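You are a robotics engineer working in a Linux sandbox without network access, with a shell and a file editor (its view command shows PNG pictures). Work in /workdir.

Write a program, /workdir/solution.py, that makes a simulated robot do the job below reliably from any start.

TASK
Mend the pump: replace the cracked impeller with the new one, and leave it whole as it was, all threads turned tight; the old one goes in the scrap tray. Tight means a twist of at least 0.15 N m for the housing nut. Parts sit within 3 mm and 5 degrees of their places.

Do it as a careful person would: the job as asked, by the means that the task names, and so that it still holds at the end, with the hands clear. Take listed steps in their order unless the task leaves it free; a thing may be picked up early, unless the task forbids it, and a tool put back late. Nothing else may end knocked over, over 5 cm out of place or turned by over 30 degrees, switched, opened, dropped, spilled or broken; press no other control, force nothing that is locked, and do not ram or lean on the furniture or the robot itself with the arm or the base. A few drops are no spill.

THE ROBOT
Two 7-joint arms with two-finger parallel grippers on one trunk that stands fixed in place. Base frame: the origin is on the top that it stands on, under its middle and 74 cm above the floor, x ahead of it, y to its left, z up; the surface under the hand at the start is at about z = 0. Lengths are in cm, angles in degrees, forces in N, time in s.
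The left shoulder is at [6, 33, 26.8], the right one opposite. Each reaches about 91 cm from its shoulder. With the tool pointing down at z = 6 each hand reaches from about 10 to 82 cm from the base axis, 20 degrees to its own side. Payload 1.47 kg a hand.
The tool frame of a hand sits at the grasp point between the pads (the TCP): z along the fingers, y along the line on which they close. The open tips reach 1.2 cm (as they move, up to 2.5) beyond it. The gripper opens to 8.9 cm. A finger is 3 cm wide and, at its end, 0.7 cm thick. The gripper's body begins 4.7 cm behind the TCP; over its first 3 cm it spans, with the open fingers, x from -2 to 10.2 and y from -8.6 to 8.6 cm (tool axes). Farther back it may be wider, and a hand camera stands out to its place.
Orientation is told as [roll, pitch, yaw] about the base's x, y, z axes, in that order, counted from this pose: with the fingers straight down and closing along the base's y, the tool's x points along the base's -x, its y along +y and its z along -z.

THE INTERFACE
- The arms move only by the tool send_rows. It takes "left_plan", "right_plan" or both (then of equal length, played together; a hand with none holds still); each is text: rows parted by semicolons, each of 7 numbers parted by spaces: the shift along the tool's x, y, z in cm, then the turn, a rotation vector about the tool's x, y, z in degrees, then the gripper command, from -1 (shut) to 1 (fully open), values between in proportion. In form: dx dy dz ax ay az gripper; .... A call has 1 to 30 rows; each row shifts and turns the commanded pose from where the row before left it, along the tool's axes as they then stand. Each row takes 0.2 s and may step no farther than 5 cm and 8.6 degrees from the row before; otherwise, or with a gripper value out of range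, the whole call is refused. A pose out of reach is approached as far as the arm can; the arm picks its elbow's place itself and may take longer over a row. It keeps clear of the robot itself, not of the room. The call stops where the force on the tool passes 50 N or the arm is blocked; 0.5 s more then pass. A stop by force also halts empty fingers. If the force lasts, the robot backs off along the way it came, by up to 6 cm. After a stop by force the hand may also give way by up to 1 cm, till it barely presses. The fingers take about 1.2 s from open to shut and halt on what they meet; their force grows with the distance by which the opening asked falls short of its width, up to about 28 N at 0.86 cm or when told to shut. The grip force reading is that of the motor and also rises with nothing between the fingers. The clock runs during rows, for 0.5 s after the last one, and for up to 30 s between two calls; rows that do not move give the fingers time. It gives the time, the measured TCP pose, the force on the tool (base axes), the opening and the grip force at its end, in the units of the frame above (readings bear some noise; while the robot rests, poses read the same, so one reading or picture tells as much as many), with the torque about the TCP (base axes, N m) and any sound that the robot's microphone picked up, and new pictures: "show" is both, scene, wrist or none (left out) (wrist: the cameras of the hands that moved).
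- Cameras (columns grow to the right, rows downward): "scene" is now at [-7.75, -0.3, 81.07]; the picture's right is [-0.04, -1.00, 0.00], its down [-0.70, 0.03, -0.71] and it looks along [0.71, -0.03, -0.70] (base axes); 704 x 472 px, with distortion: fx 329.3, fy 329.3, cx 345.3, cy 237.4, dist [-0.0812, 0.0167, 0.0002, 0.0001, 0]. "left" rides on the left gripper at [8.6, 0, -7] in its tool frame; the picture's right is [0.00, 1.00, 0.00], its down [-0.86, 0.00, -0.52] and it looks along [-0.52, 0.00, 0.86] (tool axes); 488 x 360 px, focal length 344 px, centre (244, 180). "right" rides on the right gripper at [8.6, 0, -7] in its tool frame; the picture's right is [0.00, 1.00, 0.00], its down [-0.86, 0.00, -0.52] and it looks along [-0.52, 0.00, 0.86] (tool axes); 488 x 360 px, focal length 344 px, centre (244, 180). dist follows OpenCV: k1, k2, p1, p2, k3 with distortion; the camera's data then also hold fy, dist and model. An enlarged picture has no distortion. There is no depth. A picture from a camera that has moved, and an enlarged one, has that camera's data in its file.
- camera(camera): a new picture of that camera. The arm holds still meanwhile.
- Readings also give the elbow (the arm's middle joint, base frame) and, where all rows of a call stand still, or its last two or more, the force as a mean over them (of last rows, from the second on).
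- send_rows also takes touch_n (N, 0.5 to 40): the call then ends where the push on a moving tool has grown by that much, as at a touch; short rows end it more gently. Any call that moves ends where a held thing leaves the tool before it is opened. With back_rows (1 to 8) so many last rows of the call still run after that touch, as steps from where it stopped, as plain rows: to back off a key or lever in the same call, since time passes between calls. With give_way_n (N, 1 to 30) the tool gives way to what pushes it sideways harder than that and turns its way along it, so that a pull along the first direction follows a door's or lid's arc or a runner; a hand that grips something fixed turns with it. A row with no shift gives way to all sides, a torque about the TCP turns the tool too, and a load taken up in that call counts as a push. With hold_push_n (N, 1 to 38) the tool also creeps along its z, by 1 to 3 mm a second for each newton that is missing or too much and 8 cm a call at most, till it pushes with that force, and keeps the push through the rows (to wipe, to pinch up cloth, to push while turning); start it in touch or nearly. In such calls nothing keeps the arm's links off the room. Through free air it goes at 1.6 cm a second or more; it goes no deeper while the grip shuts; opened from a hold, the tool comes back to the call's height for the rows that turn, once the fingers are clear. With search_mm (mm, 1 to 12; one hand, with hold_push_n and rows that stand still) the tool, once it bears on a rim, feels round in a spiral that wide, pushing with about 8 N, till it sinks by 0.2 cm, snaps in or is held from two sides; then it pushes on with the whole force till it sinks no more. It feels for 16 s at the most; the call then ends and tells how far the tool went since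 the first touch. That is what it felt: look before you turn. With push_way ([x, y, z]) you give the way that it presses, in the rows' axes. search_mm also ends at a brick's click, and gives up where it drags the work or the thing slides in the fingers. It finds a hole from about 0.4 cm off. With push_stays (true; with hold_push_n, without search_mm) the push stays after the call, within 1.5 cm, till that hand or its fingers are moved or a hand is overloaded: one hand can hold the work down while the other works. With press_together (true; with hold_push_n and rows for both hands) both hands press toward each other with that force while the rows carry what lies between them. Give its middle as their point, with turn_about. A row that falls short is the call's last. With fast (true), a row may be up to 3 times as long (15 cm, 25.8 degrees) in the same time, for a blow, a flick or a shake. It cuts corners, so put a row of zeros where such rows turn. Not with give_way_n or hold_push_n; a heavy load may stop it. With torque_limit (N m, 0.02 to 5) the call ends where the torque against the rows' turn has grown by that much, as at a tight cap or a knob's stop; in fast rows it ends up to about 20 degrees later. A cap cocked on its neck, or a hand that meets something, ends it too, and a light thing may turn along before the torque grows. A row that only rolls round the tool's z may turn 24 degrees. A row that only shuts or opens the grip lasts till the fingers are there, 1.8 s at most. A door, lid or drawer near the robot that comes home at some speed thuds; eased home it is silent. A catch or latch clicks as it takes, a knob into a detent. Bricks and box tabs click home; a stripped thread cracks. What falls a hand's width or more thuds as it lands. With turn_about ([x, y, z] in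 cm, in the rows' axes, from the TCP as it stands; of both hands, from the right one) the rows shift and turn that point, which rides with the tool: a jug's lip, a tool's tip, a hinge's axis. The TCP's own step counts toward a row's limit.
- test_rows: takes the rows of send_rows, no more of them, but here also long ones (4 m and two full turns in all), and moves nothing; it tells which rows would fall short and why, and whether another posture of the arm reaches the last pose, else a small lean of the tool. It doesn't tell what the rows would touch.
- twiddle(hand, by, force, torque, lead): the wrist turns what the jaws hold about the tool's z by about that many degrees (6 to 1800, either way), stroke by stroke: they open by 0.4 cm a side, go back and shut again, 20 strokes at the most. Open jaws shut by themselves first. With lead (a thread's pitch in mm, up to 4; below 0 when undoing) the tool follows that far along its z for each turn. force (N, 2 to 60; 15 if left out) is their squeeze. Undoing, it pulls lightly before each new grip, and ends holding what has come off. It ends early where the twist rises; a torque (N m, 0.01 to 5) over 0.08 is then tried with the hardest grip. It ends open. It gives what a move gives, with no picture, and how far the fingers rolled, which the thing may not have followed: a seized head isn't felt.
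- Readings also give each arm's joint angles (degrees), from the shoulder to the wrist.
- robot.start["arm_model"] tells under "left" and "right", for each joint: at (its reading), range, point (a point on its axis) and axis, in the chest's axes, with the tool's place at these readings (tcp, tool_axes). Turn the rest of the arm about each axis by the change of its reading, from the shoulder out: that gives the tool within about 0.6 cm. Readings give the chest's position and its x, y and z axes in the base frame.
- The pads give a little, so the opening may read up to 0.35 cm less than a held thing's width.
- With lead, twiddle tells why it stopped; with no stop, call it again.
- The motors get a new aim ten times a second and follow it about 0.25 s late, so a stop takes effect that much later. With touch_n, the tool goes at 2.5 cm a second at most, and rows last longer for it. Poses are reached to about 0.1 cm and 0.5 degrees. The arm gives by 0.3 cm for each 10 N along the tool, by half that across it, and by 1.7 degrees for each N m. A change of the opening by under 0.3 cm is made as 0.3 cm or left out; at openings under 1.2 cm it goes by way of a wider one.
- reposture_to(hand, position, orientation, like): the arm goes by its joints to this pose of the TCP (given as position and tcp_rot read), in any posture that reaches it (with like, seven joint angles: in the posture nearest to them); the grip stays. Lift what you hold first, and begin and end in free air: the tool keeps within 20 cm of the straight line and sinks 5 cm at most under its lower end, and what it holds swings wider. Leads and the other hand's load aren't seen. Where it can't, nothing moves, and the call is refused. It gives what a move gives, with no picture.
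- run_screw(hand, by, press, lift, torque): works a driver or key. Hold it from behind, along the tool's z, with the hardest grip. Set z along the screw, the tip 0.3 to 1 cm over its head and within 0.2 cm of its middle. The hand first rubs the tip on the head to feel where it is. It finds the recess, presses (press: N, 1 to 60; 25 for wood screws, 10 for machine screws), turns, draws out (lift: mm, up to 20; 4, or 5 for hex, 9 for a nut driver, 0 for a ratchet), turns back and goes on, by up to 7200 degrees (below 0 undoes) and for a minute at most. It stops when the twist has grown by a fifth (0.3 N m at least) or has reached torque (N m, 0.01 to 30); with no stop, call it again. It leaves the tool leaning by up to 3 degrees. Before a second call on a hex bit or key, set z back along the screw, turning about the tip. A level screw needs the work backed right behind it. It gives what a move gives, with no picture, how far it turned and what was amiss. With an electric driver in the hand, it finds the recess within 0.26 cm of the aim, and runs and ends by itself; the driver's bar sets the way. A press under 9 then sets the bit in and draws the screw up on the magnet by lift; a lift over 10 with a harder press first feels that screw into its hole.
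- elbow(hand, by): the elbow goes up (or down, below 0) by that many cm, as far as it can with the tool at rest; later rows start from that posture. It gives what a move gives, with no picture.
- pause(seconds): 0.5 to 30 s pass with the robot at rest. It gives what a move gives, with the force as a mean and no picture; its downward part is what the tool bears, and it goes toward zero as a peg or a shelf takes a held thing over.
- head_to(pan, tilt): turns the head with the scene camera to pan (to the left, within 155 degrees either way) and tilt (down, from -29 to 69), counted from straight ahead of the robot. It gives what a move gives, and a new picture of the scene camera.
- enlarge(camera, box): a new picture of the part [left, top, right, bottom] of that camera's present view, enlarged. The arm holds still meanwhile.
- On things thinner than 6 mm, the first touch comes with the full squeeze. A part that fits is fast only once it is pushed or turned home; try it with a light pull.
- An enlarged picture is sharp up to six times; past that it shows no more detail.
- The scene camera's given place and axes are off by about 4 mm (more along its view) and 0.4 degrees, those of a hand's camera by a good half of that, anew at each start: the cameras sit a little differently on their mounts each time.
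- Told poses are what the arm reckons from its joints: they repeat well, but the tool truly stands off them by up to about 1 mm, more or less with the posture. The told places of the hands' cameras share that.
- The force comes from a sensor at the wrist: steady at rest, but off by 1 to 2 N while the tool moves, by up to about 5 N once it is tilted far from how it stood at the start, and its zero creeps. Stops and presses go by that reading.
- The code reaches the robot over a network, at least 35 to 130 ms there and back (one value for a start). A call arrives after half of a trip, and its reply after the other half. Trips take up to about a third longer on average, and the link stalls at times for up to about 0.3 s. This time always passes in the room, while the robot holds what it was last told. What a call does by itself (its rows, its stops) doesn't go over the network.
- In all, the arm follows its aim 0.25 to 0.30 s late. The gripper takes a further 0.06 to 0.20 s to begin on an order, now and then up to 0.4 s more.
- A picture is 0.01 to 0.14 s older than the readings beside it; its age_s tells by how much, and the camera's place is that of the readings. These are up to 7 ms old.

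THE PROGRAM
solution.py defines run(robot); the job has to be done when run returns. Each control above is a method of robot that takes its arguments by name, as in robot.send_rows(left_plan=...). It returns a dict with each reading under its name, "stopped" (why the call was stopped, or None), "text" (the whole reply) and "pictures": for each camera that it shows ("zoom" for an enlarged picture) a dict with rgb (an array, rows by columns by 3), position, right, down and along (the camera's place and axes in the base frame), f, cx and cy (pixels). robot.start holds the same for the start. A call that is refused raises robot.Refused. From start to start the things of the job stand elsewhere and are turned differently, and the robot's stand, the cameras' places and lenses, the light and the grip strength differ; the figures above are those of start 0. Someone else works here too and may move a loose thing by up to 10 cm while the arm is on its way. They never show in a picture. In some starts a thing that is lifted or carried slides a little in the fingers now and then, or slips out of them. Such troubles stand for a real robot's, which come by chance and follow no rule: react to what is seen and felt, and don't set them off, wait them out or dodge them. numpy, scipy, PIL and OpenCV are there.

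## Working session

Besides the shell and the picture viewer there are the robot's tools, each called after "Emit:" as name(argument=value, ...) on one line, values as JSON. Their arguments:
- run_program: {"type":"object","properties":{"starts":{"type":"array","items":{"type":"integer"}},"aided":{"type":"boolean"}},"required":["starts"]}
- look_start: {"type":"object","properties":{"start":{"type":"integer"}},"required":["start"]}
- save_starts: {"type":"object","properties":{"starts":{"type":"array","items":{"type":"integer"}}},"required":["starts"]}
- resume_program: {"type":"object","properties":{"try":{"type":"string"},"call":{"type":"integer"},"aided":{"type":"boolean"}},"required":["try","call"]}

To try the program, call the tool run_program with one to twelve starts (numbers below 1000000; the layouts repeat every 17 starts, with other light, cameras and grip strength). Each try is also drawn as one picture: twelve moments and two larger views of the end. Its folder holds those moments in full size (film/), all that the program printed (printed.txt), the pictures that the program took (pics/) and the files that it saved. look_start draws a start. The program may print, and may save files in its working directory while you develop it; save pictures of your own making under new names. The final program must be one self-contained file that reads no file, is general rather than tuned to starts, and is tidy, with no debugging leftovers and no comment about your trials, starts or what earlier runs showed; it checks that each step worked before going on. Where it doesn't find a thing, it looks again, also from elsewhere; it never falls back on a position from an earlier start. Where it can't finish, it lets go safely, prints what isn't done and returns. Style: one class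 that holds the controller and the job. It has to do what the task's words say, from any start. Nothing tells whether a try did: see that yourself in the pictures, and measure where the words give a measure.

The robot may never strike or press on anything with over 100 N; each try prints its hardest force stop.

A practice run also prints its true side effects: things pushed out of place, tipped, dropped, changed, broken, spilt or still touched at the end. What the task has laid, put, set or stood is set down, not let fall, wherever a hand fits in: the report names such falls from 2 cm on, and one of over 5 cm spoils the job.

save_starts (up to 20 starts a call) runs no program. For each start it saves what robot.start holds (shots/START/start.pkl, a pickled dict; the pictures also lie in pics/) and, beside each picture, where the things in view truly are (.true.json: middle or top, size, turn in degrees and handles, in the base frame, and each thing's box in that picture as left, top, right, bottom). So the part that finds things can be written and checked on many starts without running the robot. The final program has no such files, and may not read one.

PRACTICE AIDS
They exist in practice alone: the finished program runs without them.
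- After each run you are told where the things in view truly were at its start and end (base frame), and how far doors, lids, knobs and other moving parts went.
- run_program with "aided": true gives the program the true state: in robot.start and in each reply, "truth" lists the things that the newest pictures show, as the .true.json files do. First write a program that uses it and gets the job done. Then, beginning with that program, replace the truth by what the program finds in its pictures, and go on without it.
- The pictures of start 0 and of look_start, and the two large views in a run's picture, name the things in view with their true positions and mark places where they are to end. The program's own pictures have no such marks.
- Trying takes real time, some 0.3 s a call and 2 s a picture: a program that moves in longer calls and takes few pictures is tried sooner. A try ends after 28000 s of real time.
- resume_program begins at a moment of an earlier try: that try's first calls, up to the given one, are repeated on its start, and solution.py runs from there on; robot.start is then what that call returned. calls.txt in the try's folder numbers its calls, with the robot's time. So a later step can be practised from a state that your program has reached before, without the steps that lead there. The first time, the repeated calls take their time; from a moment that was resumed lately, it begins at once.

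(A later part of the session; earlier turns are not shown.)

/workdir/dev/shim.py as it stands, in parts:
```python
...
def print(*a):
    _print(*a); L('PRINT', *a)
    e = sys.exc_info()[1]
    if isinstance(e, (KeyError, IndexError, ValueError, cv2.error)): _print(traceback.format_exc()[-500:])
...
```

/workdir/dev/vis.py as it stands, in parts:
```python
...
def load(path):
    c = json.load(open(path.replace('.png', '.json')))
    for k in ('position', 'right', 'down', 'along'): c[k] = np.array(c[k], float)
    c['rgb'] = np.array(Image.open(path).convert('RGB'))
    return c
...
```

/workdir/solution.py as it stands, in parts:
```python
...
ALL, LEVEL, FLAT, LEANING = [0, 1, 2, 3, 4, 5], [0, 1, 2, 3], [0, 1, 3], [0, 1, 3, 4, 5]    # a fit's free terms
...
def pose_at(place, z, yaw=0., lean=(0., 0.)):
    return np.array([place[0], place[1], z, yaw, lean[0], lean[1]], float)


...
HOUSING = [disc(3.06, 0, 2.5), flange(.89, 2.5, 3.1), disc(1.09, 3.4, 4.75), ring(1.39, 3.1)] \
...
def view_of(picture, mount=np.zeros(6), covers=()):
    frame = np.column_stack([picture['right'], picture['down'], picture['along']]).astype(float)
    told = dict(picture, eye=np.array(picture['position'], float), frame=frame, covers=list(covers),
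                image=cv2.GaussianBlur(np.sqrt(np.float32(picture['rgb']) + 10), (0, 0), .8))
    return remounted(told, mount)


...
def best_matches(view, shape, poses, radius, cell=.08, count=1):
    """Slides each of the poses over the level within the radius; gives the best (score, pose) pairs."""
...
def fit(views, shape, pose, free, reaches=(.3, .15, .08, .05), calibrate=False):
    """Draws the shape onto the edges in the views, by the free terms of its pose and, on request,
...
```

Emit:
run_program(starts=[348,349,350,351,352,353,354,355,356,357,358,359])

```text
start 348: the program ran to its end; ended at 1303 s after 880 calls; force stops 0; side effects: none; picture: runs/062_start348/film.png
truly, at the start (base frame, cm): impeller middle [69.6, 11.6, 2.0], turned -144.0 degrees; pump housing middle [60.0, -2.2, 9.9], turned -180.0 degrees; housing nut middle [60.0, -5.6, 11.5], turned -180.0 degrees; housing nut middle [64.0, 1.3, 11.5], turned -180.0 degrees; housing nut middle [56.0, 1.3, 11.5], turned -180.0 degrees; scrap tray top [81.5, -9.0, 1.3], turned -180.0 degrees; striped t-shirt middle [47.0, -31.8, 3.9], its own corners (two of the hem, then the upper outer ends) [[46.5, -39.9, 0.6], [44.7, -32.3, 0.5], [56.8, -30.2, 0.5], [39.7, -37.9, 0.7]], the middle of its top edge [52.3, -22.8, 0.5], 17% lying open; white washing basket middle [48.0, -32.7, 4.5], turned 180.0 degrees; water pump body middle [60.0, -1.0, 6.4], turned -180.0 degrees; water pump kit board middle [60.0, -3.0, 0.5], turned -180.0 degrees
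truly, at the end (base frame, cm): impeller middle [60.1, -1.3, 8.6], turned -88.0 degrees; pump housing middle [60.2, -2.5, 9.9], turned -179.0 degrees; housing nut middle [60.2, -5.9, 11.5], turned -48.0 degrees; housing nut middle [64.1, 1.0, 11.5], turned -50.0 degrees; housing nut middle [56.1, 0.9, 11.5], turned -149.0 degrees; cracked impeller middle [82.2, -8.9, 2.4], turned 119.0 degrees; scrap tray top [81.6, -9.1, 1.3], turned 180.0 degrees; blue enamel mug middle [33.4, -79.8, 16.0], turned -30.0 degrees; striped t-shirt middle [47.0, -31.8, 3.9], its own corners (two of the hem, then the upper outer ends) [[46.5, -39.9, 0.6], [44.7, -32.3, 0.5], [56.8, -30.2, 0.5], [39.7, -37.9, 0.7]], the middle of its top edge [52.3, -22.8, 0.5], 17% lying open; white washing basket middle [48.0, -32.7, 4.5], turned 180.0 degrees
The pump is mended.

start 349: the program ran to its end; ended at 1188 s after 803 calls; force stops 0; side effects: none; picture: runs/062_start349/film.png
truly, at the start (base frame, cm): impeller middle [26.0, 14.8, 2.0], turned 132.0 degrees; pump housing middle [32.2, -5.0, 9.9], turned -90.0 degrees; housing nut middle [35.6, -5.0, 11.5], turned -90.0 degrees; housing nut middle [28.7, -1.0, 11.5], turned -90.0 degrees; housing nut middle [28.7, -9.0, 11.5], turned -90.0 degrees; scrap tray top [39.0, 16.5, 1.3], turned -90.0 degrees; water pump leaflet middle [60.0, 21.1, 13.3], turned -91.0 degrees; scrap tray middle [39.0, 16.5, 2.3], turned -90.0 degrees; water pump body middle [31.0, -5.0, 6.4], turned -90.0 degrees; water pump kit board middle [33.0, -5.0, 0.5], turned -90.0 degrees; striped t-shirt middle [61.9, -18.0, 3.9], its own corners (two of the hem, then the upper outer ends) [[69.9, -18.4, 0.6], [62.3, -20.3, 0.5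], [60.2, -8.2, 0.5], [67.9, -25.3, 0.7]], the middle of its top edge [52.8, -12.7, 0.5], 17% lying open; white washing basket middle [62.7, -17.0, 4.5], turned -90.0 degrees
truly, at the end (base frame, cm): pump housing middle [32.2, -5.1, 9.9], turned -90.0 degrees; housing nut middle [35.6, -5.1, 11.5], turned -76.0 degrees; housing nut middle [28.7, -1.1, 11.5], turned 64.0 degrees; housing nut middle [28.7, -9.1, 11.5], turned -11.0 degrees; cracked impeller middle [39.2, 17.1, 2.4], turned -30.0 degrees; scrap tray top [39.0, 16.5, 1.3], turned -90.0 degrees
The pump is mended.

start 350: the program ran to its end; ended at 1301 s after 837 calls; force stops 0; side effects: none; picture: runs/062_start350/film.png
truly, at the start (base frame, cm): impeller middle [16.1, -3.9, 1.6], turned 147.0 degrees; pump housing middle [32.2, -15.0, 9.9], turned -90.0 degrees; housing nut middle [35.6, -15.0, 11.5], turned -90.0 degrees; housing nut middle [28.7, -11.0, 11.5], turned -90.0 degrees; housing nut middle [28.7, -19.0, 11.5], turned -90.0 degrees; scrap tray top [35.4, 3.2, 1.3], turned -86.0 degrees; scrap tray middle [35.4, 3.2, 2.3], turned -86.0 degrees; striped t-shirt middle [61.9, -28.0, 3.9], its own corners (two of the hem, then the upper outer ends) [[69.9, -28.4, 0.6], [62.3, -30.3, 0.5], [60.2, -18.2, 0.5], [67.9, -35.3, 0.7]], the middle of its top edge [52.8, -22.7, 0.5], 17% lying open; white washing basket middle [62.7, -27.0, 4.5], turned -90.0 degrees; water pump body middle [31.0, -15.0, 6.4], turned -90.0 degrees; water pump kit board middle [33.0, -15.0, 0.5], turned -90.0 degrees; water pump leaflet middle [60.2, 15.3, 13.3], turned -91.0 degrees
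truly, at the end (base frame, cm): pump housing middle [30.6, -14.0, 9.9], turned 30.0 degrees; housing nut middle [35.7, -15.1, 11.5], turned -44.0 degrees; housing nut middle [28.8, -11.1, 11.5], turned 83.0 degrees; housing nut middle [28.8, -19.0, 11.5], turned 90.0 degrees; cracked impeller middle [35.4, 3.1, 2.4], turned -120.0 degrees; scrap tray top [35.5, 3.2, 1.3], turned -86.0 degrees
To put the housing back: the housing was missed by the fingers.
The pump is mended.

start 351: the program ran to its end; ended at 1230 s after 864 calls; force stops 0; side effects: none; picture: runs/062_start351/film.png
truly, at the start (base frame, cm): impeller middle [69.4, 13.9, 1.6], turned 109.0 degrees; pump housing middle [60.0, -2.2, 9.9], turned -180.0 degrees; housing nut middle [60.0, -5.6, 11.5], turned -180.0 degrees; housing nut middle [64.0, 1.3, 11.5], turned -180.0 degrees; housing nut middle [56.0, 1.3, 11.5], turned -180.0 degrees; scrap tray top [81.5, -9.0, 1.3], turned 180.0 degrees; water pump body middle [60.0, -1.0, 6.4], turned 180.0 degrees; striped t-shirt middle [47.0, -31.8, 3.9], its own corners (two of the hem, then the upper outer ends) [[46.5, -39.9, 0.6], [44.7, -32.3, 0.5], [56.8, -30.2, 0.5], [39.7, -37.9, 0.7]], the middle of its top edge [52.3, -22.8, 0.5], 17% lying open; water pump kit board middle [60.0, -3.0, 0.5], turned 180.0 degrees; white washing basket middle [48.0, -32.7, 4.5], turned 180.0 degrees
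truly, at the end (base frame, cm): impeller middle [60.2, -1.0, 8.6], turned -90.0 degrees; pump housing middle [60.3, -2.2, 9.9], turned -180.0 degrees; housing nut middle [60.2, -5.6, 11.5], turned -53.0 degrees; housing nut middle [64.2, 1.3, 11.5], turned -50.0 degrees; housing nut middle [56.2, 1.3, 11.5], turned 174.0 degrees; cracked impeller middle [82.1, -8.9, 2.4], turned 120.0 degrees; scrap tray top [81.6, -9.0, 1.3], turned 180.0 degrees; blue enamel mug middle [33.4, -79.8, 16.0], turned -30.0 degrees; striped t-shirt middle [47.0, -31.8, 3.9], its own corners (two of the hem, then the upper outer ends) [[46.5, -39.9, 0.6], [44.7, -32.3, 0.5], [56.8, -30.2, 0.5], [39.7, -37.9, 0.7]], the middle of its top edge [52.3, -22.8, 0.5], 17% lying open; white washing basket middle [48.0, -32.7, 4.5], turned 180.0 degrees
The pump is mended.

start 352: the program ran to its end; ended at 1272 s after 825 calls; force stops 0; side effects: none; picture: runs/062_start352/film.png
truly, at the start (base frame, cm): impeller middle [26.6, 11.8, 2.0], turned -128.0 degrees; pump housing middle [32.2, -5.0, 9.9], turned -90.0 degrees; housing nut middle [35.6, -5.0, 11.5], turned -90.0 degrees; housing nut middle [28.7, -1.0, 11.5], turned -90.0 degrees; housing nut middle [28.7, -9.0, 11.5], turned -90.0 degrees; scrap tray top [39.0, 16.5, 1.3], turned -90.0 degrees; water pump body middle [31.0, -5.0, 6.4], turned -90.0 degrees; scrap tray middle [39.0, 16.5, 2.3], turned -90.0 degrees; water pump kit board middle [33.0, -5.0, 0.5], turned -90.0 degrees; water pump leaflet middle [60.9, 22.1, 13.3], turned -92.0 degrees; striped t-shirt middle [61.9, -18.0, 3.9], its own corners (two of the hem, then the upper outer ends) [[69.9, -18.4, 0.6], [62.3, -20.3, 0.5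], [60.2, -8.2, 0.5], [67.9, -25.3, 0.7]], the middle of its top edge [52.8, -12.7, 0.5], 17% lying open; white washing basket middle [62.7, -17.0, 4.5], turned -90.0 degrees
truly, at the end (base frame, cm): pump housing middle [32.3, -5.2, 9.9], turned -90.0 degrees; housing nut middle [35.7, -5.2, 11.5], turned -64.0 degrees; housing nut middle [28.8, -1.2, 11.5], turned 58.0 degrees; housing nut middle [28.7, -9.2, 11.5], turned -17.0 degrees; cracked impeller middle [39.1, 16.9, 2.4], turned -30.0 degrees; scrap tray top [39.0, 16.5, 1.3], turned -90.0 degrees
To put the housing back: the housing is not where it was seen.
The pump is mended.

start 353: the program ran to its end; ended at 1182 s after 806 calls; force stops 0; side effects: none; picture: runs/062_start353/film.png
truly, at the start (base frame, cm): impeller middle [12.7, 6.5, 1.1], turned -49.0 degrees; pump housing middle [32.2, -10.0, 9.9], turned -90.0 degrees; housing nut middle [35.6, -10.0, 11.5], turned -90.0 degrees; housing nut middle [28.7, -6.0, 11.5], turned -90.0 degrees; housing nut middle [28.7, -14.0, 11.5], turned -90.0 degrees; scrap tray top [39.0, 11.5, 1.3], turned -90.0 degrees; scrap tray middle [39.0, 11.5, 2.3], turned -90.0 degrees; water pump body middle [31.0, -10.0, 6.4], turned -90.0 degrees; water pump leaflet middle [59.6, 23.7, 13.3], turned -90.0 degrees; water pump kit board middle [33.0, -10.0, 0.5], turned -90.0 degrees; striped t-shirt middle [61.9, -23.0, 3.9], its own corners (two of the hem, then the upper outer ends) [[69.9, -23.4, 0.6], [62.3, -25.3, 0.5], [60.2, -13.2, 0.5], [67.9, -30.3, 0.7]], the middle of its top edge [52.8, -17.7, 0.5], 17% lying open; white washing basket middle [62.7, -22.0, 4.5], turned -90.0 degrees
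truly, at the end (base frame, cm): pump housing middle [32.1, -9.9, 9.9], turned -90.0 degrees; housing nut middle [35.5, -10.0, 11.5], turned 38.0 degrees; housing nut middle [28.6, -6.0, 11.5], turned 16.0 degrees; housing nut middle [28.6, -13.9, 11.5], turned 24.0 degrees; cracked impeller middle [39.1, 11.3, 2.4], turned -121.0 degrees; scrap tray top [39.0, 11.4, 1.3], turned -90.0 degrees
The pump is mended.

start 354: the program ran to its end; ended at 1200 s after 818 calls; force stops 0; side effects: none; picture: runs/062_start354/film.png
truly, at the start (base frame, cm): impeller middle [9.4, 0.4, 1.1], turned 82.0 degrees; pump housing middle [27.2, -10.0, 9.9], turned -90.0 degrees; housing nut middle [30.6, -10.0, 11.5], turned -90.0 degrees; housing nut middle [23.7, -6.0, 11.5], turned -90.0 degrees; housing nut middle [23.7, -14.0, 11.5], turned -90.0 degrees; scrap tray top [29.9, 8.5, 1.3], turned 57.0 degrees; scrap tray middle [29.9, 8.5, 2.3], turned 57.0 degrees; water pump leaflet middle [55.5, 20.2, 13.3], turned -88.0 degrees; water pump body middle [26.0, -10.0, 6.4], turned -90.0 degrees; water pump kit board middle [28.0, -10.0, 0.5], turned -90.0 degrees; striped t-shirt middle [56.9, -23.0, 3.9], its own corners (two of the hem, then the upper outer ends) [[64.9, -23.4, 0.6], [57.3, -25.3, 0.5], [55.2, -13.2, 0.5], [62.9, -30.3, 0.7]], the middle of its top edge [47.8, -17.7, 0.5], 17% lying open; white washing basket middle [57.7, -22.0, 4.5], turned -90.0 degrees
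truly, at the end (base frame, cm): impeller middle [26.1, -10.1, 8.6], turned 90.0 degrees; pump housing middle [27.2, -10.0, 9.9], turned -90.0 degrees; housing nut middle [30.7, -10.1, 11.5], turned 93.0 degrees; housing nut middle [23.8, -6.1, 11.5], turned 3.0 degrees; housing nut middle [23.8, -14.0, 11.5], turned -89.0 degrees; cracked impeller middle [30.1, 8.6, 2.4], turned -150.0 degrees; scrap tray top [29.9, 8.5, 1.3], turned 57.0 degrees
The pump is mended.

start 355: the program ran to its end; ended at 1580 s after 987 calls; force stops 0; side effects: none; picture: runs/062_start355/film.png
truly, at the start (base frame, cm): impeller middle [74.8, 12.5, 1.9], turned -73.0 degrees; pump housing middle [60.0, -2.2, 9.9], turned -180.0 degrees; housing nut middle [60.0, -5.6, 11.5], turned -180.0 degrees; housing nut middle [64.0, 1.3, 11.5], turned -180.0 degrees; housing nut middle [56.0, 1.3, 11.5], turned -180.0 degrees; scrap tray top [81.5, -9.0, 1.3], turned 180.0 degrees; striped t-shirt middle [47.0, -31.8, 3.9], its own corners (two of the hem, then the upper outer ends) [[46.5, -39.9, 0.6], [44.7, -32.3, 0.5], [56.8, -30.2, 0.5], [39.7, -37.9, 0.7]], the middle of its top edge [52.3, -22.8, 0.5], 17% lying open; white washing basket middle [48.0, -32.7, 4.5], turned 180.0 degrees; water pump body middle [60.0, -1.0, 6.4], turned 180.0 degrees
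truly, at the end (base frame, cm): impeller middle [60.1, -0.9, 8.6], turned 180.0 degrees; pump housing middle [60.1, -2.1, 9.9], turned 180.0 degrees; housing nut middle [60.1, -5.5, 11.5], turned -48.0 degrees; housing nut middle [64.1, 1.4, 11.5], turned -50.0 degrees; housing nut middle [56.1, 1.4, 11.5], turned 174.0 degrees; cracked impeller middle [81.9, -8.8, 2.4], turned 117.0 degrees; scrap tray top [81.5, -9.0, 1.3], turned -180.0 degrees; blue enamel mug middle [33.4, -79.8, 16.0], turned -30.0 degrees; red enamel mug middle [15.5, -81.6, 16.0], turned -160.0 degrees; egg middle [55.0, -77.0, 14.1], turned 20.0 degrees; long gas lighter middle [-3.3, -75.0, 13.2], turned 0.0 degrees; striped t-shirt middle [47.0, -31.8, 3.9], its own corners (two of the hem, then the upper outer ends) [[46.5, -39.9, 0.6], [44.7, -32.3, 0.5], [56.8, -30.2, 0.5], [39.7, -37.9, 0.7]], the middle of its top edge [52.3, -22.8, 0.5], 17% lying open; white washing basket middle [48.0, -32.7, 4.5], turned 180.0 degrees
truly, parts that move: lighter button slides from 0 (shut) to 3 (open) mm: -0 at the start, -0 to -0 on the way, -0 at the end
To fit the new impeller: the new impeller is not where it was seen.
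The pump is mended.

start 356: the program ran to its end; ended at 1148 s after 800 calls; force stops 0; side effects: none; picture: runs/062_start356/film.png
truly, at the start (base frame, cm): impeller middle [22.3, -1.0, 2.0], turned 17.0 degrees; pump housing middle [27.2, -15.0, 9.9], turned -90.0 degrees; housing nut middle [30.6, -15.0, 11.5], turned -90.0 degrees; housing nut middle [23.7, -11.0, 11.5], turned -90.0 degrees; housing nut middle [23.7, -19.0, 11.5], turned -90.0 degrees; scrap tray top [34.0, 6.5, 1.3], turned -90.0 degrees; water pump leaflet middle [54.8, 12.9, 13.3], turned -89.0 degrees; scrap tray middle [34.0, 6.5, 2.3], turned -90.0 degrees; striped t-shirt middle [56.8, -28.0, 3.9], its own corners (two of the hem, then the upper outer ends) [[64.9, -28.5, 0.6], [57.3, -30.3, 0.5], [55.2, -18.2, 0.5], [62.9, -35.3, 0.7]], the middle of its top edge [47.8, -22.7, 0.5], 17% lying open; water pump body middle [26.0, -15.0, 6.4], turned -90.0 degrees; white washing basket middle [57.7, -27.0, 4.5], turned -90.0 degrees; water pump kit board middle [28.0, -15.0, 0.5], turned -90.0 degrees
truly, at the end (base frame, cm): pump housing middle [27.1, -14.9, 9.9], turned -90.0 degrees; housing nut middle [30.5, -15.0, 11.5], turned -79.0 degrees; housing nut middle [23.6, -11.0, 11.5], turned -71.0 degrees; housing nut middle [23.6, -18.9, 11.5], turned 49.0 degrees; cracked impeller middle [34.0, 6.5, 2.4], turned 120.0 degrees; scrap tray top [34.0, 6.5, 1.3], turned -90.0 degrees
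The pump is mended.

start 357: the program ran to its end; ended at 1376 s after 916 calls; force stops 0; side effects: none; picture: runs/062_start357/film.png
truly, at the start (base frame, cm): impeller middle [75.0, 12.6, 1.9], turned -99.0 degrees; pump housing middle [60.0, -2.2, 9.9], turned -180.0 degrees; housing nut middle [60.0, -5.6, 11.5], turned -180.0 degrees; housing nut middle [64.0, 1.3, 11.5], turned -180.0 degrees; housing nut middle [56.0, 1.3, 11.5], turned -180.0 degrees; scrap tray top [81.5, -9.0, 1.3], turned 180.0 degrees; striped t-shirt middle [47.0, -31.8, 3.9], its own corners (two of the hem, then the upper outer ends) [[46.5, -39.9, 0.6], [44.7, -32.3, 0.5], [56.8, -30.2, 0.5], [39.7, -37.9, 0.7]], the middle of its top edge [52.3, -22.8, 0.5], 17% lying open; white washing basket middle [48.0, -32.7, 4.5], turned 180.0 degrees; water pump body middle [60.0, -1.0, 6.4], turned 180.0 degrees; water pump kit board middle [60.0, -3.0, 0.5], turned 180.0 degrees
truly, at the end (base frame, cm): impeller middle [60.1, -0.8, 8.6], turned 134.0 degrees; pump housing middle [60.1, -1.9, 9.9], turned 179.0 degrees; housing nut middle [60.0, -5.4, 11.5], turned -53.0 degrees; housing nut middle [64.1, 1.5, 11.5], turned -49.0 degrees; housing nut middle [56.1, 1.6, 11.5], turned -153.0 degrees; cracked impeller middle [82.1, -9.0, 2.4], turned 113.0 degrees; scrap tray top [81.6, -8.9, 1.3], turned 180.0 degrees; egg middle [55.0, -77.0, 14.1], turned 20.0 degrees; striped t-shirt middle [47.0, -31.8, 3.9], its own corners (two of the hem, then the upper outer ends) [[46.5, -39.9, 0.6], [44.7, -32.3, 0.5], [56.8, -30.2, 0.5], [39.7, -37.9, 0.7]], the middle of its top edge [52.3, -22.8, 0.5], 17% lying open; white washing basket middle [48.0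, -32.7, 4.5], turned 180.0 degrees
To fit the new impeller: the new impeller slipped out of the fingers.
The pump is mended.

start 358: the program ran to its end; ended at 1268 s after 868 calls; force stops 0; side effects: none; picture: runs/062_start358/film.png
truly, at the start (base frame, cm): impeller middle [73.8, 11.4, 2.0], turned 71.0 degrees; pump housing middle [60.0, -2.2, 9.9], turned -180.0 degrees; housing nut middle [60.0, -5.6, 11.5], turned -180.0 degrees; housing nut middle [64.0, 1.3, 11.5], turned -180.0 degrees; housing nut middle [56.0, 1.3, 11.5], turned -180.0 degrees; scrap tray top [81.5, -9.0, 1.3], turned -180.0 degrees; striped t-shirt middle [47.0, -31.8, 3.9], its own corners (two of the hem, then the upper outer ends) [[46.5, -39.9, 0.6], [44.7, -32.3, 0.5], [56.8, -30.2, 0.5], [39.7, -37.9, 0.7]], the middle of its top edge [52.3, -22.8, 0.5], 17% lying open; white washing basket middle [48.0, -32.7, 4.5], turned 180.0 degrees; water pump body middle [60.0, -1.0, 6.4], turned -180.0 degrees; water pump kit board middle [60.0, -3.0, 0.5], turned -180.0 degrees
truly, at the end (base frame, cm): impeller middle [60.1, -0.9, 8.6], turned 180.0 degrees; pump housing middle [60.1, -2.0, 9.9], turned 180.0 degrees; housing nut middle [60.1, -5.5, 11.5], turned -51.0 degrees; housing nut middle [64.1, 1.4, 11.5], turned -44.0 degrees; housing nut middle [56.1, 1.4, 11.5], turned -18.0 degrees; cracked impeller middle [82.0, -8.9, 2.4], turned 119.0 degrees; scrap tray top [81.6, -9.0, 1.3], turned 180.0 degrees; blue enamel mug middle [33.4, -79.8, 16.0], turned -30.0 degrees; red enamel mug middle [15.5, -81.6, 16.0], turned -160.0 degrees; long gas lighter middle [-3.3, -75.0, 13.2], turned 0.0 degrees; striped t-shirt middle [47.0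, -31.8, 3.9], its own corners (two of the hem, then the upper outer ends) [[46.5, -39.9, 0.6], [44.7, -32.3, 0.5], [56.8, -30.2, 0.5], [39.7, -37.9, 0.7]], the middle of its top edge [52.3, -22.8, 0.5], 17% lying open; white washing basket middle [48.0, -32.7, 4.5], turned 180.0 degrees
The pump is mended.

start 359: the program ran to its end; ended at 1188 s after 870 calls; force stops 0; side effects: none; picture: runs/062_start359/film.png
truly, at the start (base frame, cm): impeller middle [7.3, 13.4, 1.1], turned 111.0 degrees; pump housing middle [27.2, 0.0, 9.9], turned -90.0 degrees; housing nut middle [30.6, 0.0, 11.5], turned -90.0 degrees; housing nut middle [23.7, 4.0, 11.5], turned -90.0 degrees; housing nut middle [23.7, -4.0, 11.5], turned -90.0 degrees; scrap tray top [34.0, 21.5, 1.3], turned -90.0 degrees; water pump leaflet middle [56.7, 26.2, 13.3], turned -89.0 degrees; scrap tray middle [34.0, 21.5, 2.3], turned -90.0 degrees; water pump body middle [26.0, 0.0, 6.4], turned -90.0 degrees; striped t-shirt middle [56.8, -13.0, 3.9], its own corners (two of the hem, then the upper outer ends) [[64.9, -13.5, 0.6], [57.3, -15.3, 0.5], [55.2, -3.2, 0.5], [62.9, -20.3, 0.7]], the middle of its top edge [47.8, -7.7, 0.5], 17% lying open; water pump kit board middle [28.0, 0.0, 0.5], turned -90.0 degrees; white washing basket middle [57.7, -12.0, 4.5], turned -90.0 degrees
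truly, at the end (base frame, cm): pump housing middle [27.2, 0.0, 9.9], turned -90.0 degrees; housing nut middle [30.6, 0.0, 11.5], turned 50.0 degrees; housing nut middle [23.8, 4.0, 11.5], turned -96.0 degrees; housing nut middle [23.7, -4.0, 11.5], turned 23.0 degrees; cracked impeller middle [34.1, 21.5, 2.4], turned -30.0 degrees; scrap tray top [34.0, 21.5, 1.3], turned -90.0 degrees
To take off the first nut: the first nut slipped out of the fingers.
To put the housing back: the housing slipped out of the fingers.
The pump is mended.
```

View /workdir/runs/062_start350/film.png

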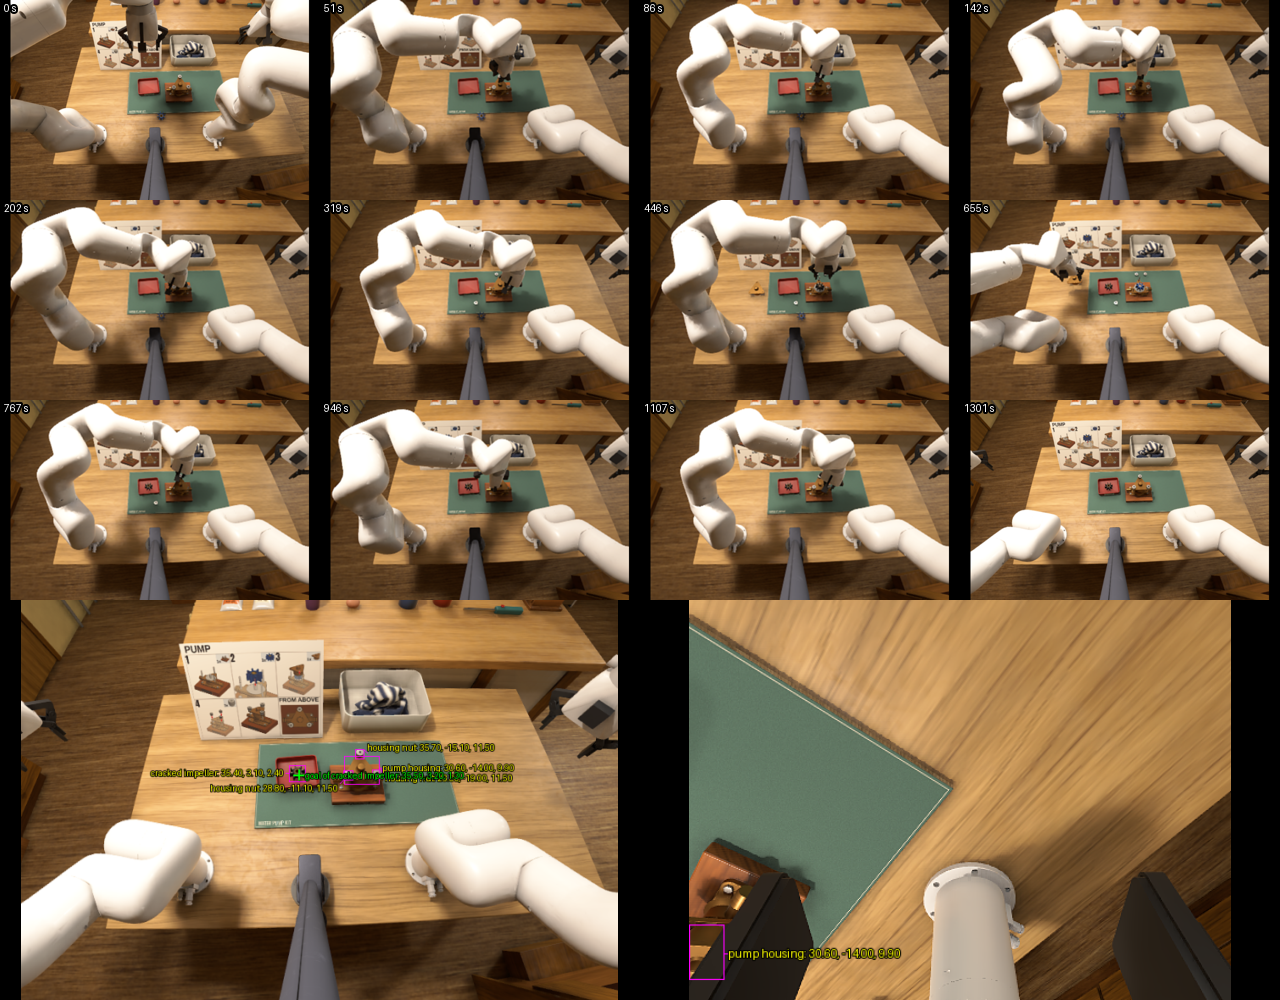

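```bash
cd /workdir && ls runs/062_start350 && ls runs/062_start350/pics | wc -l && ls runs/062_start350/pics | grep png | tr '\n' ' ' && grep -n "enlarge\|camera" runs/062_start350/calls.txt | cut -c1-110 | sed -n 40,80p
```

```text
calls.txt
film
film.png
pics
printed.txt
solution.py
178
000_left.png 000_right.png 000_scene.png 008_scene.png 009_zoom.png 010_zoom.png 019_zoom.png 022_zoom.png 026_zoom.png 030_zoom.png 033_zoom.png 037_zoom.png 042_zoom.png 046_zoom.png 111_zoom.png 125_zoom.png 129_zoom.png 187_zoom.png 200_zoom.png 205_zoom.png 261_zoom.png 274_zoom.png 278_zoom.png 294_zoom.png 306_zoom.png 311_zoom.png 325_zoom.png 331_zoom.png 332_zoom.png 344_zoom.png 345_zoom.png 351_zoom.png 355_zoom.png 362_zoom.png 366_zoom.png 367_zoom.png 372_zoom.png 375_zoom.png 412_zoom.png 416_zoom.png 422_zoom.png 426_zoom.png 440_zoom.png 445_zoom.png 450_zoom.png 455_zoom.png 460_zoom.png 468_zoom.png 472_zoom.png 473_zoom.png 477_zoom.png 480_zoom.png 489_zoom.png 493_zoom.png 499_zoom.png 503_zoom.png 510_zoom.png 514_zoom.png 515_zoom.png 519_zoom.png 522_zoom.png 603_zoom.png 607_zoom.png 613_zoom.png 618_zoom.png 625_zoom.png 629_zoom.png 630_zoom.png 634_zoom.png 637_zoom.png 717_zoom.png 720_zoom.png 725_zoom.png 730_zoom.png 737_zoom.png 741_zoom.png 742_zoom.png 746_zoom.png 749_zoom.png 814_zoom.png 818_zoom.png 822_zoom.png 825_zoom.png 853_zoom.png 856_zoom.png 860_zoom.png 864_zoom.png 891_zoom.png 895_zoom.png 393:393 617.2 s enlarge
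398:398 640.4 s enlarge
402:402 659.0 s enlarge
407:407 679.3 s enlarge
412:412 686.7 s enlarge
419:419 694.9 s enlarge
423:423 700.9 s enlarge
424:424 701.3 s enlarge
428:428 704.8 s enlarge
431:431 706.9 s enlarge
440:440 722.7 s enlarge
444:444 726.1 s enlarge
449:449 732.3 s enlarge
453:453 738.0 s enlarge
460:460 745.7 s enlarge
464:464 750.3 s enlarge
465:465 750.8 s enlarge
469:469 754.4 s enlarge
472:472 756.3 s enlarge
550:550 890.0 s enlarge
554:554 893.7 s enlarge
559:559 899.0 s enlarge
564:564 908.1 s enlarge
571:571 916.0 s enlarge
575:575 919.8 s enlarge
576:576 920.4 s enlarge
580:580 923.5 s enlarge
583:583 925.6 s enlarge
660:660 1059.2 s enlarge
663:663 1062.6 s enlarge
668:668 1068.3 s enlarge
673:673 1077.1 s enlarge
680:680 1084.9 s enlarge
684:684 1089.0 s enlarge
685:685 1089.6 s enlarge
689:689 1093.2 s enlarge
692:692 1095.1 s enlarge
755:755 1211.3 s enlarge
759:759 1215.0 s enlarge
763:763 1217.4 s enlarge
766:766 1220.7 s enlarge
```

```bash
cd /workdir && python3 - <<'E'
import cv2, numpy as np, json
d='runs/062_start350/pics/'
ims=[]
for n in ['274','278','294','440','445','450','455','460','468']:
    im=cv2.imread(d+n+'_zoom.png'); j=json.load(open(d+n+'_zoom.json'))
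    im=cv2.resize(im,(488,360))
    print(n, np.round(j['position'],1), np.round(j['right'],2), np.round(j['along'],2))
    cv2.putText(im,n,(5,20),0,.7,(0,255,255),2); ims.append(im)
cv2.imwrite('/tmp/m350.png',np.vstack([np.hstack(ims[i:i+3]) for i in (0,3,6)]))
E
sed -n 380,412p runs/062_start350/calls.txt | cut -c1-150
```

```text
274 [ 33.9 -19.8  29.1] [-0.86 -0.5   0.  ] [-0.26  0.45 -0.86]
278 [ 35.4 -22.4  25.6] [-0.87 -0.5   0.  ] [-0.26  0.45 -0.86]
294 [ 35.5 -22.5  23.3] [-0.87 -0.5   0.  ] [-0.26  0.45 -0.86]
440 [29.6 15.6 21.9] [-0.86  0.5  -0.  ] [ 0.26  0.45 -0.86]
445 [42.5 23.  22. ] [-0.01 -1.   -0.  ] [-0.52  0.   -0.86]
450 [38.2 15.6 30.1] [-0.87 -0.5  -0.  ] [-0.25  0.45 -0.86]
455 [37.5 17.4 21.8] [-0.87  0.5   0.  ] [ 0.26  0.45 -0.86]
460 [33.9 21.6 18.7] [-0.37  0.93  0.01] [ 0.47  0.19 -0.86]
468 [33.8 21.7 16.3] [-0.36  0.93  0.01] [ 0.47  0.19 -0.86]
380 601.0 s enlarge
381 601.5 s test_rows
382 603.0 s send_rows
383 605.3 s send_rows
384 606.3 s send_rows
385 607.8 s send_rows
386 609.2 s send_rows
387 610.3 s send_rows
388 610.6 s test_rows
389 611.1 s test_rows
390 611.2 s test_rows
391 614.1 s send_rows
392 617.1 s send_rows
393 617.2 s enlarge
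394 633.0 s test_rows
395 633.2 s test_rows
396 637.2 s send_rows
397 640.2 s send_rows
398 640.4 s enlarge
399 655.5 s test_rows
400 655.6 s test_rows
401 658.9 s send_rows
402 659.0 s enlarge
403 673.5 s test_rows
404 673.6 s test_rows
405 676.1 s send_rows
406 679.2 s send_rows
407 679.3 s enlarge
408 680.1 s test_rows
409 680.2 s test_rows
410 682.3 s send_rows
411 686.6 s send_rows
412 686.7 s enlarge
```

View /tmp/m350.png

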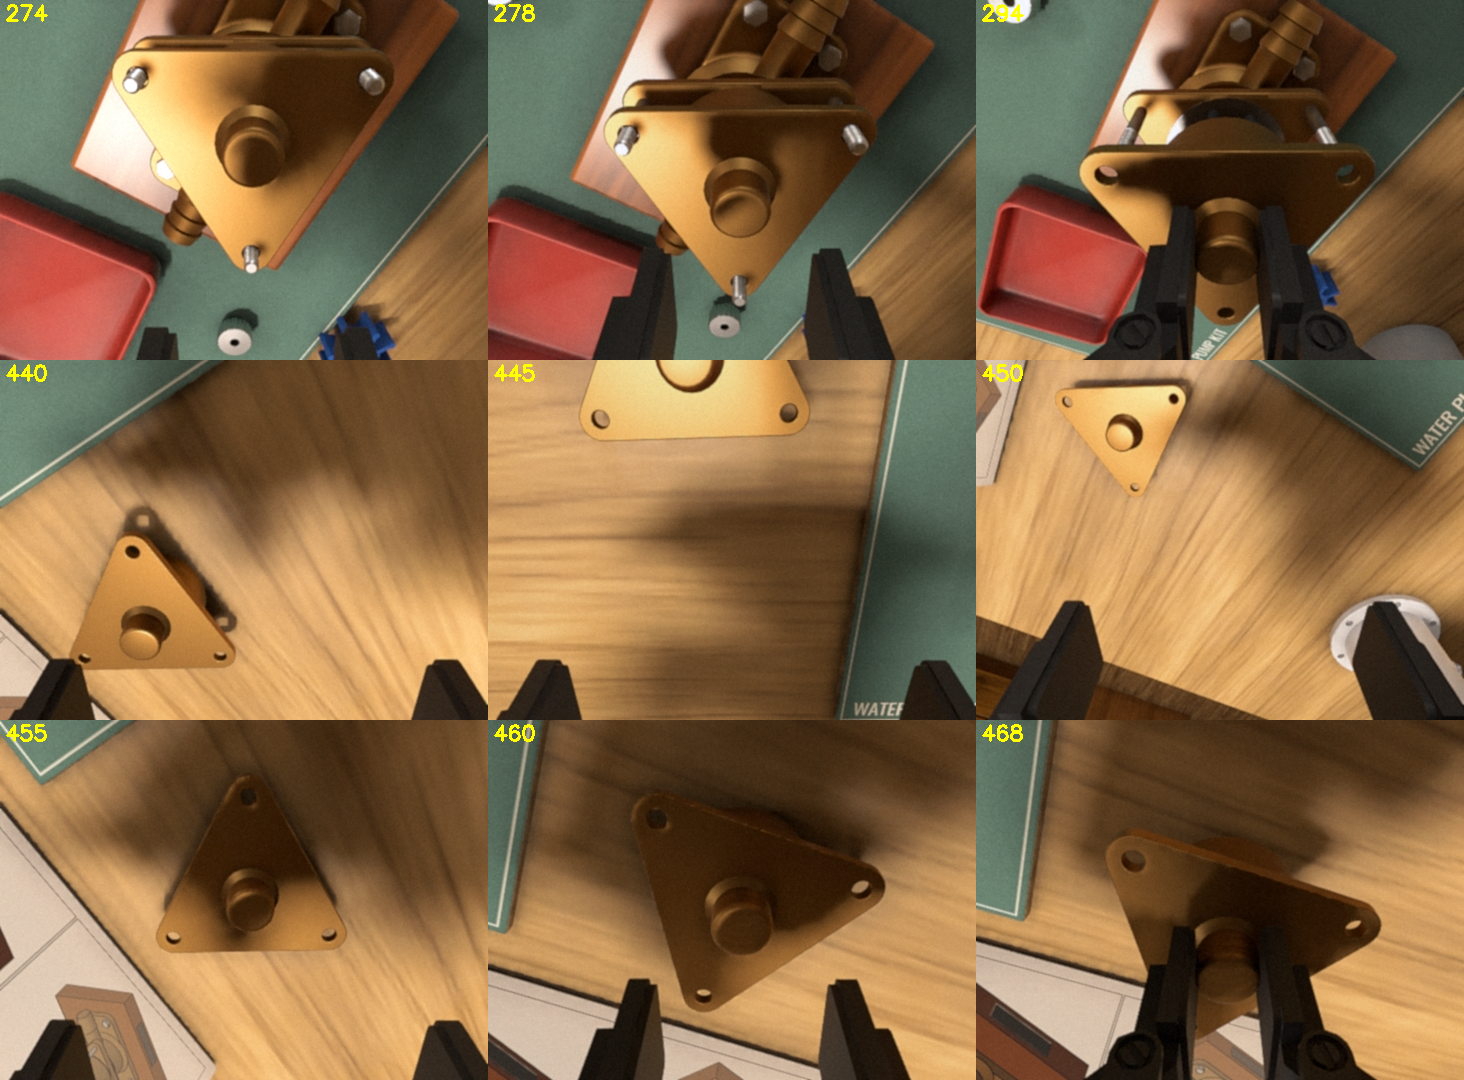

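```bash
cd /workdir && sed -n 1,40p dev/lib.py && python3 - <<'E'
import cv2, numpy as np, json, sys
sys.path.insert(0,'.')
from solution import *
d='runs/062_start350/pics/'
for n,g in [('422',(34,22)),('426',(34,22)),('455',(42,26)),('460',(42,26))]:
    j=json.load(open(d+n+'_zoom.json')); j['rgb']=cv2.imread(d+n+'_zoom.png')[...,::-1].copy()
    v=view_of(j)
    ms=best_matches(v,HOUSING,[pose_at(g,0,y) for y in range(-60,60,4)],5,.1)[:5]
    r=max((fit([v],HOUSING,p,FLAT)[:2] for _,p in ms),key=lambda t:t[1])
    print(n,np.round(r[0],1),round(r[1],2))
E
```

```text
import json, glob, time, sys, os
from PIL import Image
for _f in ('geo', 'shapes', 'vision'):
    exec(compile(open(f'/workdir/src/{_f}.py').read(), f'/workdir/src/{_f}.py', 'exec'))
np.set_printoptions(precision=3, suppress=True, linewidth=160)
def load(path):
    c = json.load(open(path.replace('.png', '.json')))
    c['rgb'] = np.array(Image.open(path).convert('RGB'))
    return c
def draw(view, shape, pose, k=2, img=None, colour=(255, 0, 255)):
    im = cv2.resize(view['rgb'], None, fx=k, fy=k, interpolation=cv2.INTER_CUBIC) if img is None else img
    p, _ = seen_edges(view, shape, pose)
    for u, v in project(view, p @ axes(pose).T + pose[:3]) * k:
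        cv2.circle(im, (int((u-.5)*8), int((v-.5)*8)), 7, colour, -1, cv2.LINE_AA, 3)
    return im
def sheet(ims, cols, out='/tmp/m.png'):
    h = max(i.shape[0] for i in ims); w = max(i.shape[1] for i in ims)
    S = np.zeros((h*((len(ims)+cols-1)//cols), w*cols, 3), np.uint8)
    for n, i in enumerate(ims): S[h*(n//cols):h*(n//cols)+i.shape[0], w*(n % cols):w*(n % cols)+i.shape[1]] = i
    Image.fromarray(S).save(out)
def audit(cases, names=None):
    """cases: (view, shape, pose). Per prism and rim: radial and height offsets of the picture's edges."""
    acc = {}
    for v, S, p in cases:
        m = edge_marks(v, S, p, .12)
        if m is None: continue
        pts, px, ac, w = m
        R = axes(p); f = lambda q: ((project(v, q @ R.T + p[:3]) - px)*ac).sum(1)
        r0 = f(pts)
        for k, (o, b, t) in enumerate(S):
            side = np.roll(o, -1, 0)-o; L = np.linalg.norm(side, axis=1); n = side[:, ::-1]*[1, -1]/L[:, None]
            d = pts[:, :2] @ n.T - (n*o).sum(1); on = np.abs(d.max(1)) < 1e-4
            N = np.c_[n[d.argmax(1)], np.zeros(len(pts))]
            for tag, sel in (('top', np.abs(pts[:, 2]-t+.01) < 1e-4), ('bot', (np.abs(pts[:, 2]-b-.01) < 1e-4) & (t > b)), ('sil', (pts[:, 2] > b+.02) & (pts[:, 2] < t-.02))):
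                i = on & sel
                if i.any(): acc.setdefault((names[k] if names else k, tag), []).append(np.c_[r0, (f(pts+.01*N)-r0)*100, (f(pts+[0, 0, .01])-r0)*100, w][i])
    for key, a in acc.items():
        a = np.vstack(a); x = np.zeros(2)
        for _ in range(10):
            w = a[:, 3]/(1+((a[:, 0]+a[:, 1:3] @ x)/.03)**2)
422 [33.7 22.9  0.   0.3  0.   0. ] 0.69
426 [33.7 22.9  0.   0.   0.   0. ] 0.73
455 [41.5 25.1  0.   1.3  0.   0. ] 0.84
460 [41.6 25.1  0.   1.3  0.   0. ] 0.71
```

```bash
cd /workdir && cat dev/build.py && sed -n 1,200p dev/shim.py && cat dev/mkdrop.py
```

```text
import sys, base64, zlib, argparse
p = argparse.ArgumentParser(); p.add_argument('--final', action='store_true'); p.add_argument('--ck'); p.add_argument('--first', type=int, default=0); p.add_argument('--last', type=int, default=99); p.add_argument('--extra'); p.add_argument('--watch', default='')
a = p.parse_args()
s = ''.join(open(f'/workdir/src/{f}.py').read() for f in ('geo', 'shapes', 'vision', 'job'))
if not a.final:
    s += '\nRESUME = %r\nFIRST, LAST = %d, %d\nWATCH = %r\n' % (base64.b64encode(zlib.compress(open(a.ck, 'rb').read())).decode() if a.ck else None, a.first, a.last, a.watch.split())
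    s += open('/workdir/dev/shim.py').read()
    if a.extra: s += open(a.extra).read()
compile(s, 'solution.py', 'exec')
open('/workdir/solution.py', 'w').write(s)


# ================= development shim (not part of the final program)
import pickle, traceback, os, time, sys
np.set_printoptions(precision=2, suppress=True, linewidth=200)
_log = open('log.txt', 'w'); _n = [0]; _pic = [0]; _seen = set()
def L(*a):
    _log.write(' '.join(str(np.round(x, 3)) if isinstance(x, (float, np.floating)) else str(x) for x in a) + '\n'); _log.flush()
class Spy:
    def __init__(s, robot): s.r = robot; s.start = robot.start; s.Refused = robot.Refused; s.m = None; s.truth = robot.start.get('truth')
    def __getattr__(s, name):
        def f(**k):
            r = getattr(s.r, name)(**k); _n[0] += 1
            if r.get('truth') and name in ('enlarge', 'camera'):
                t = r['truth']; t = t['things'] if isinstance(t, dict) else t
                now = ['%s %s t%s y%s' % (x['name'], x['centre'], x.get('tilt'), x.get('yaw')) for x in t if 'centre' in x]
                new = [x for x in now if x not in _seen]; _seen.update(new)
                if new: L('    TRUTH', '; '.join(new))
            if name in ('enlarge', 'camera'): return r
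            h = k.get('hand') or ('left' if 'left_plan' in k else 'right')
            skip = ('left_', 'right_', 'chest', 'head', 'clock', 'right joints', 'left joints', 'stops so far')
            extra = [l.replace('the force on the tool changed by as much as was asked; the commanded pose now lies on the row', 'TOUCH|').split('|')[0][:200] for l in r['text'].split('\n') if l and not l.startswith(skip)]
            if name == 'test_rows':
                if 'short' in r['text']: L('   test', extra)
                return r
            o = {a: b for a, b in k.items() if 'plan' not in a and a != 'hand'}
            L('  ', _n[0], name[:4], r['clock'], h[0], r[h+'_position'], r[h+'_tcp_rot'], 'F', r[h+'_wrist_force'], 'Tz', r[h+'_wrist_torque'][2], 'w', r[h+'_width'], 'j', np.round(r[h+'_joint angles']).astype(int), ('foot %.2f' % (compose(pose_of(np.array(r[h+'_position']), Rotation.from_euler('xyz', r[h+'_tcp_rot'], degrees=True).as_matrix()), s.m.grasp)[2] - s.m.seat_pose(s.m.held)[2])) if s.m and s.m.held else '', o or '', extra or '')
            return r
        return f
def _wrap(name, show=False):
    f = getattr(PumpMender, name)
    def g(self, *a, **k):
        L('>', name, *[x for x in a if isinstance(x, (str, float, int))])
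        r = f(self, *a, **k)
        if name == 'see_held': L('    grasp', self.grasp)
        if name == 'calibrate': L('    mount', self.mount[self.hand], 'skew', self.skew[self.hand])
        if name == 'foot_height': L('    foot', float(r))
        if name == 'choose': L('    goal', r, 'cost', float(self.cost(r, a[1])) if r is not None else '')
        if name in ('roll_range', 'feel_twist', 'see_fitted'): L('    ->', name, np.array(r))
        return r
    setattr(PumpMender, name, g)
for _name in vars(PumpMender).copy():
    if _name in 'see_held calibrate choose put_on see_pump find pick_up set_down let_go survey roll_range feel_twist ease see_fitted look_round inspect check_seated press_home run_down unscrew pull_off draw_out tuck'.split() + WATCH: _wrap(_name)
_match = PumpMender.match
def _m(self, view, name, guesses, radius, *a, **k):
    t = time.time(); pose, q = _match(self, view, name, guesses, radius, *a, **k); guess = guesses[0]
    _pic[0] += 1
    L('    match', _pic[0], name, 'r', radius, pose, 'q %.2f' % q, 'moved', pose[:3]-guess[:3], '%.1fs' % (time.time()-t), 'n', len(guesses))
    keep = {a: b for a, b in view.items() if a not in ('image', 'rgb')}
    keep['jpg'] = cv2.imencode('.jpg', view['rgb'], [1, 97])[1]
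    with open('fits.pkl', 'ab') as f: pickle.dump(dict(n=_pic[0], view=keep, name=name, shape=self.shape_of(name), guess=guess, pose=pose, q=q, radius=radius, grasp=self.grasp, held=self.held, lying=dict(self.lying), fitted=set(self.fitted), count=len(guesses), hand=self.measured(self.hand) if self.hand else None), f)
    return pose, q
PumpMender.match = _m
def _save(m, k):
    d = {a: b for a, b in vars(m).items() if a not in ('robot', 'state', 'scene', 'grid')}
    d['lens'] = {h: ({a: b for a, b in v.items() if a not in ('image', 'rgb')}, p) for h, (v, p) in m.lens.items()}
    for a in ('board_room', 'free_room'):
        if d[a] is not None: d[a] = np.packbits(d[a] > 0)
    pickle.dump(d, open('ck%02d.pkl' % k, 'wb'))
def run(robot):
    spy = Spy(robot)
    if RESUME:
        import base64, zlib
        m = PumpMender.__new__(PumpMender); vars(m).update(pickle.loads(zlib.decompress(base64.b64decode(RESUME))))
        m.robot, m.state, m.grid, m.scene = spy, dict(robot.start), ground(MAP_MIDDLE, BOARD_TOP, MAP_HALF, CELL), None
        for v, _ in m.lens.values(): v['rgb'] = np.zeros((360, 488, 3), np.uint8)
        n = len(m.grid)
        for a in ('board_room', 'free_room'): k = np.unpackbits(getattr(m, a))[:n*n].reshape(n, n) > 0; setattr(m, a, room_within(k) - room_within(~k) * (a == 'board_room'))
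    else:
        m = PumpMender(spy)
    spy.m = m; vars(m).setdefault('skew', {}); vars(m).setdefault('snags', []); vars(m).setdefault('failures', 0)
    try:
        DRIVE(m)
    except Exception as e:
        L('EXC', traceback.format_exc()); print('EXC', repr(e), traceback.format_exc()[-300:] if not isinstance(e, (RuntimeError, LookupError)) or isinstance(e, (KeyError, IndexError)) else '')
    print('end', m.state['clock'])
_print = print
def print(*a):
    _print(*a); L('PRINT', *a)
    e = sys.exc_info()[1]
    if isinstance(e, (KeyError, IndexError, ValueError, cv2.error)): _print(traceback.format_exc()[-500:])
def DRIVE(m):
    for k, step in enumerate(m.steps()):
        if k < FIRST: continue
        if k > LAST: break
        L('== step', k, step[0], 'call', _n[0], 'clock', m.state['clock']); _save(m, k)
        if not m.attempt(*step): print('GAVE UP', k); break
import sys
# usage: mkdrop.py "SALT, RANGE, LEAN, DROPS" "python list of steps"
open('/tmp/x.py','w').write('SALT, RANGE, LEAN, DROPS = %s\n' % sys.argv[1] + open('/workdir/dev/drop.py').read() + ('''
def DRIVE(m):
    steps = m.steps()
    for k, step in enumerate(%s):
        L('== step', k, step[0], 'call', _n[0]); _save(m, k)
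        if not m.attempt(*step): print('GAVE UP', k); return
''' % sys.argv[2] if len(sys.argv) > 2 else ''))
```

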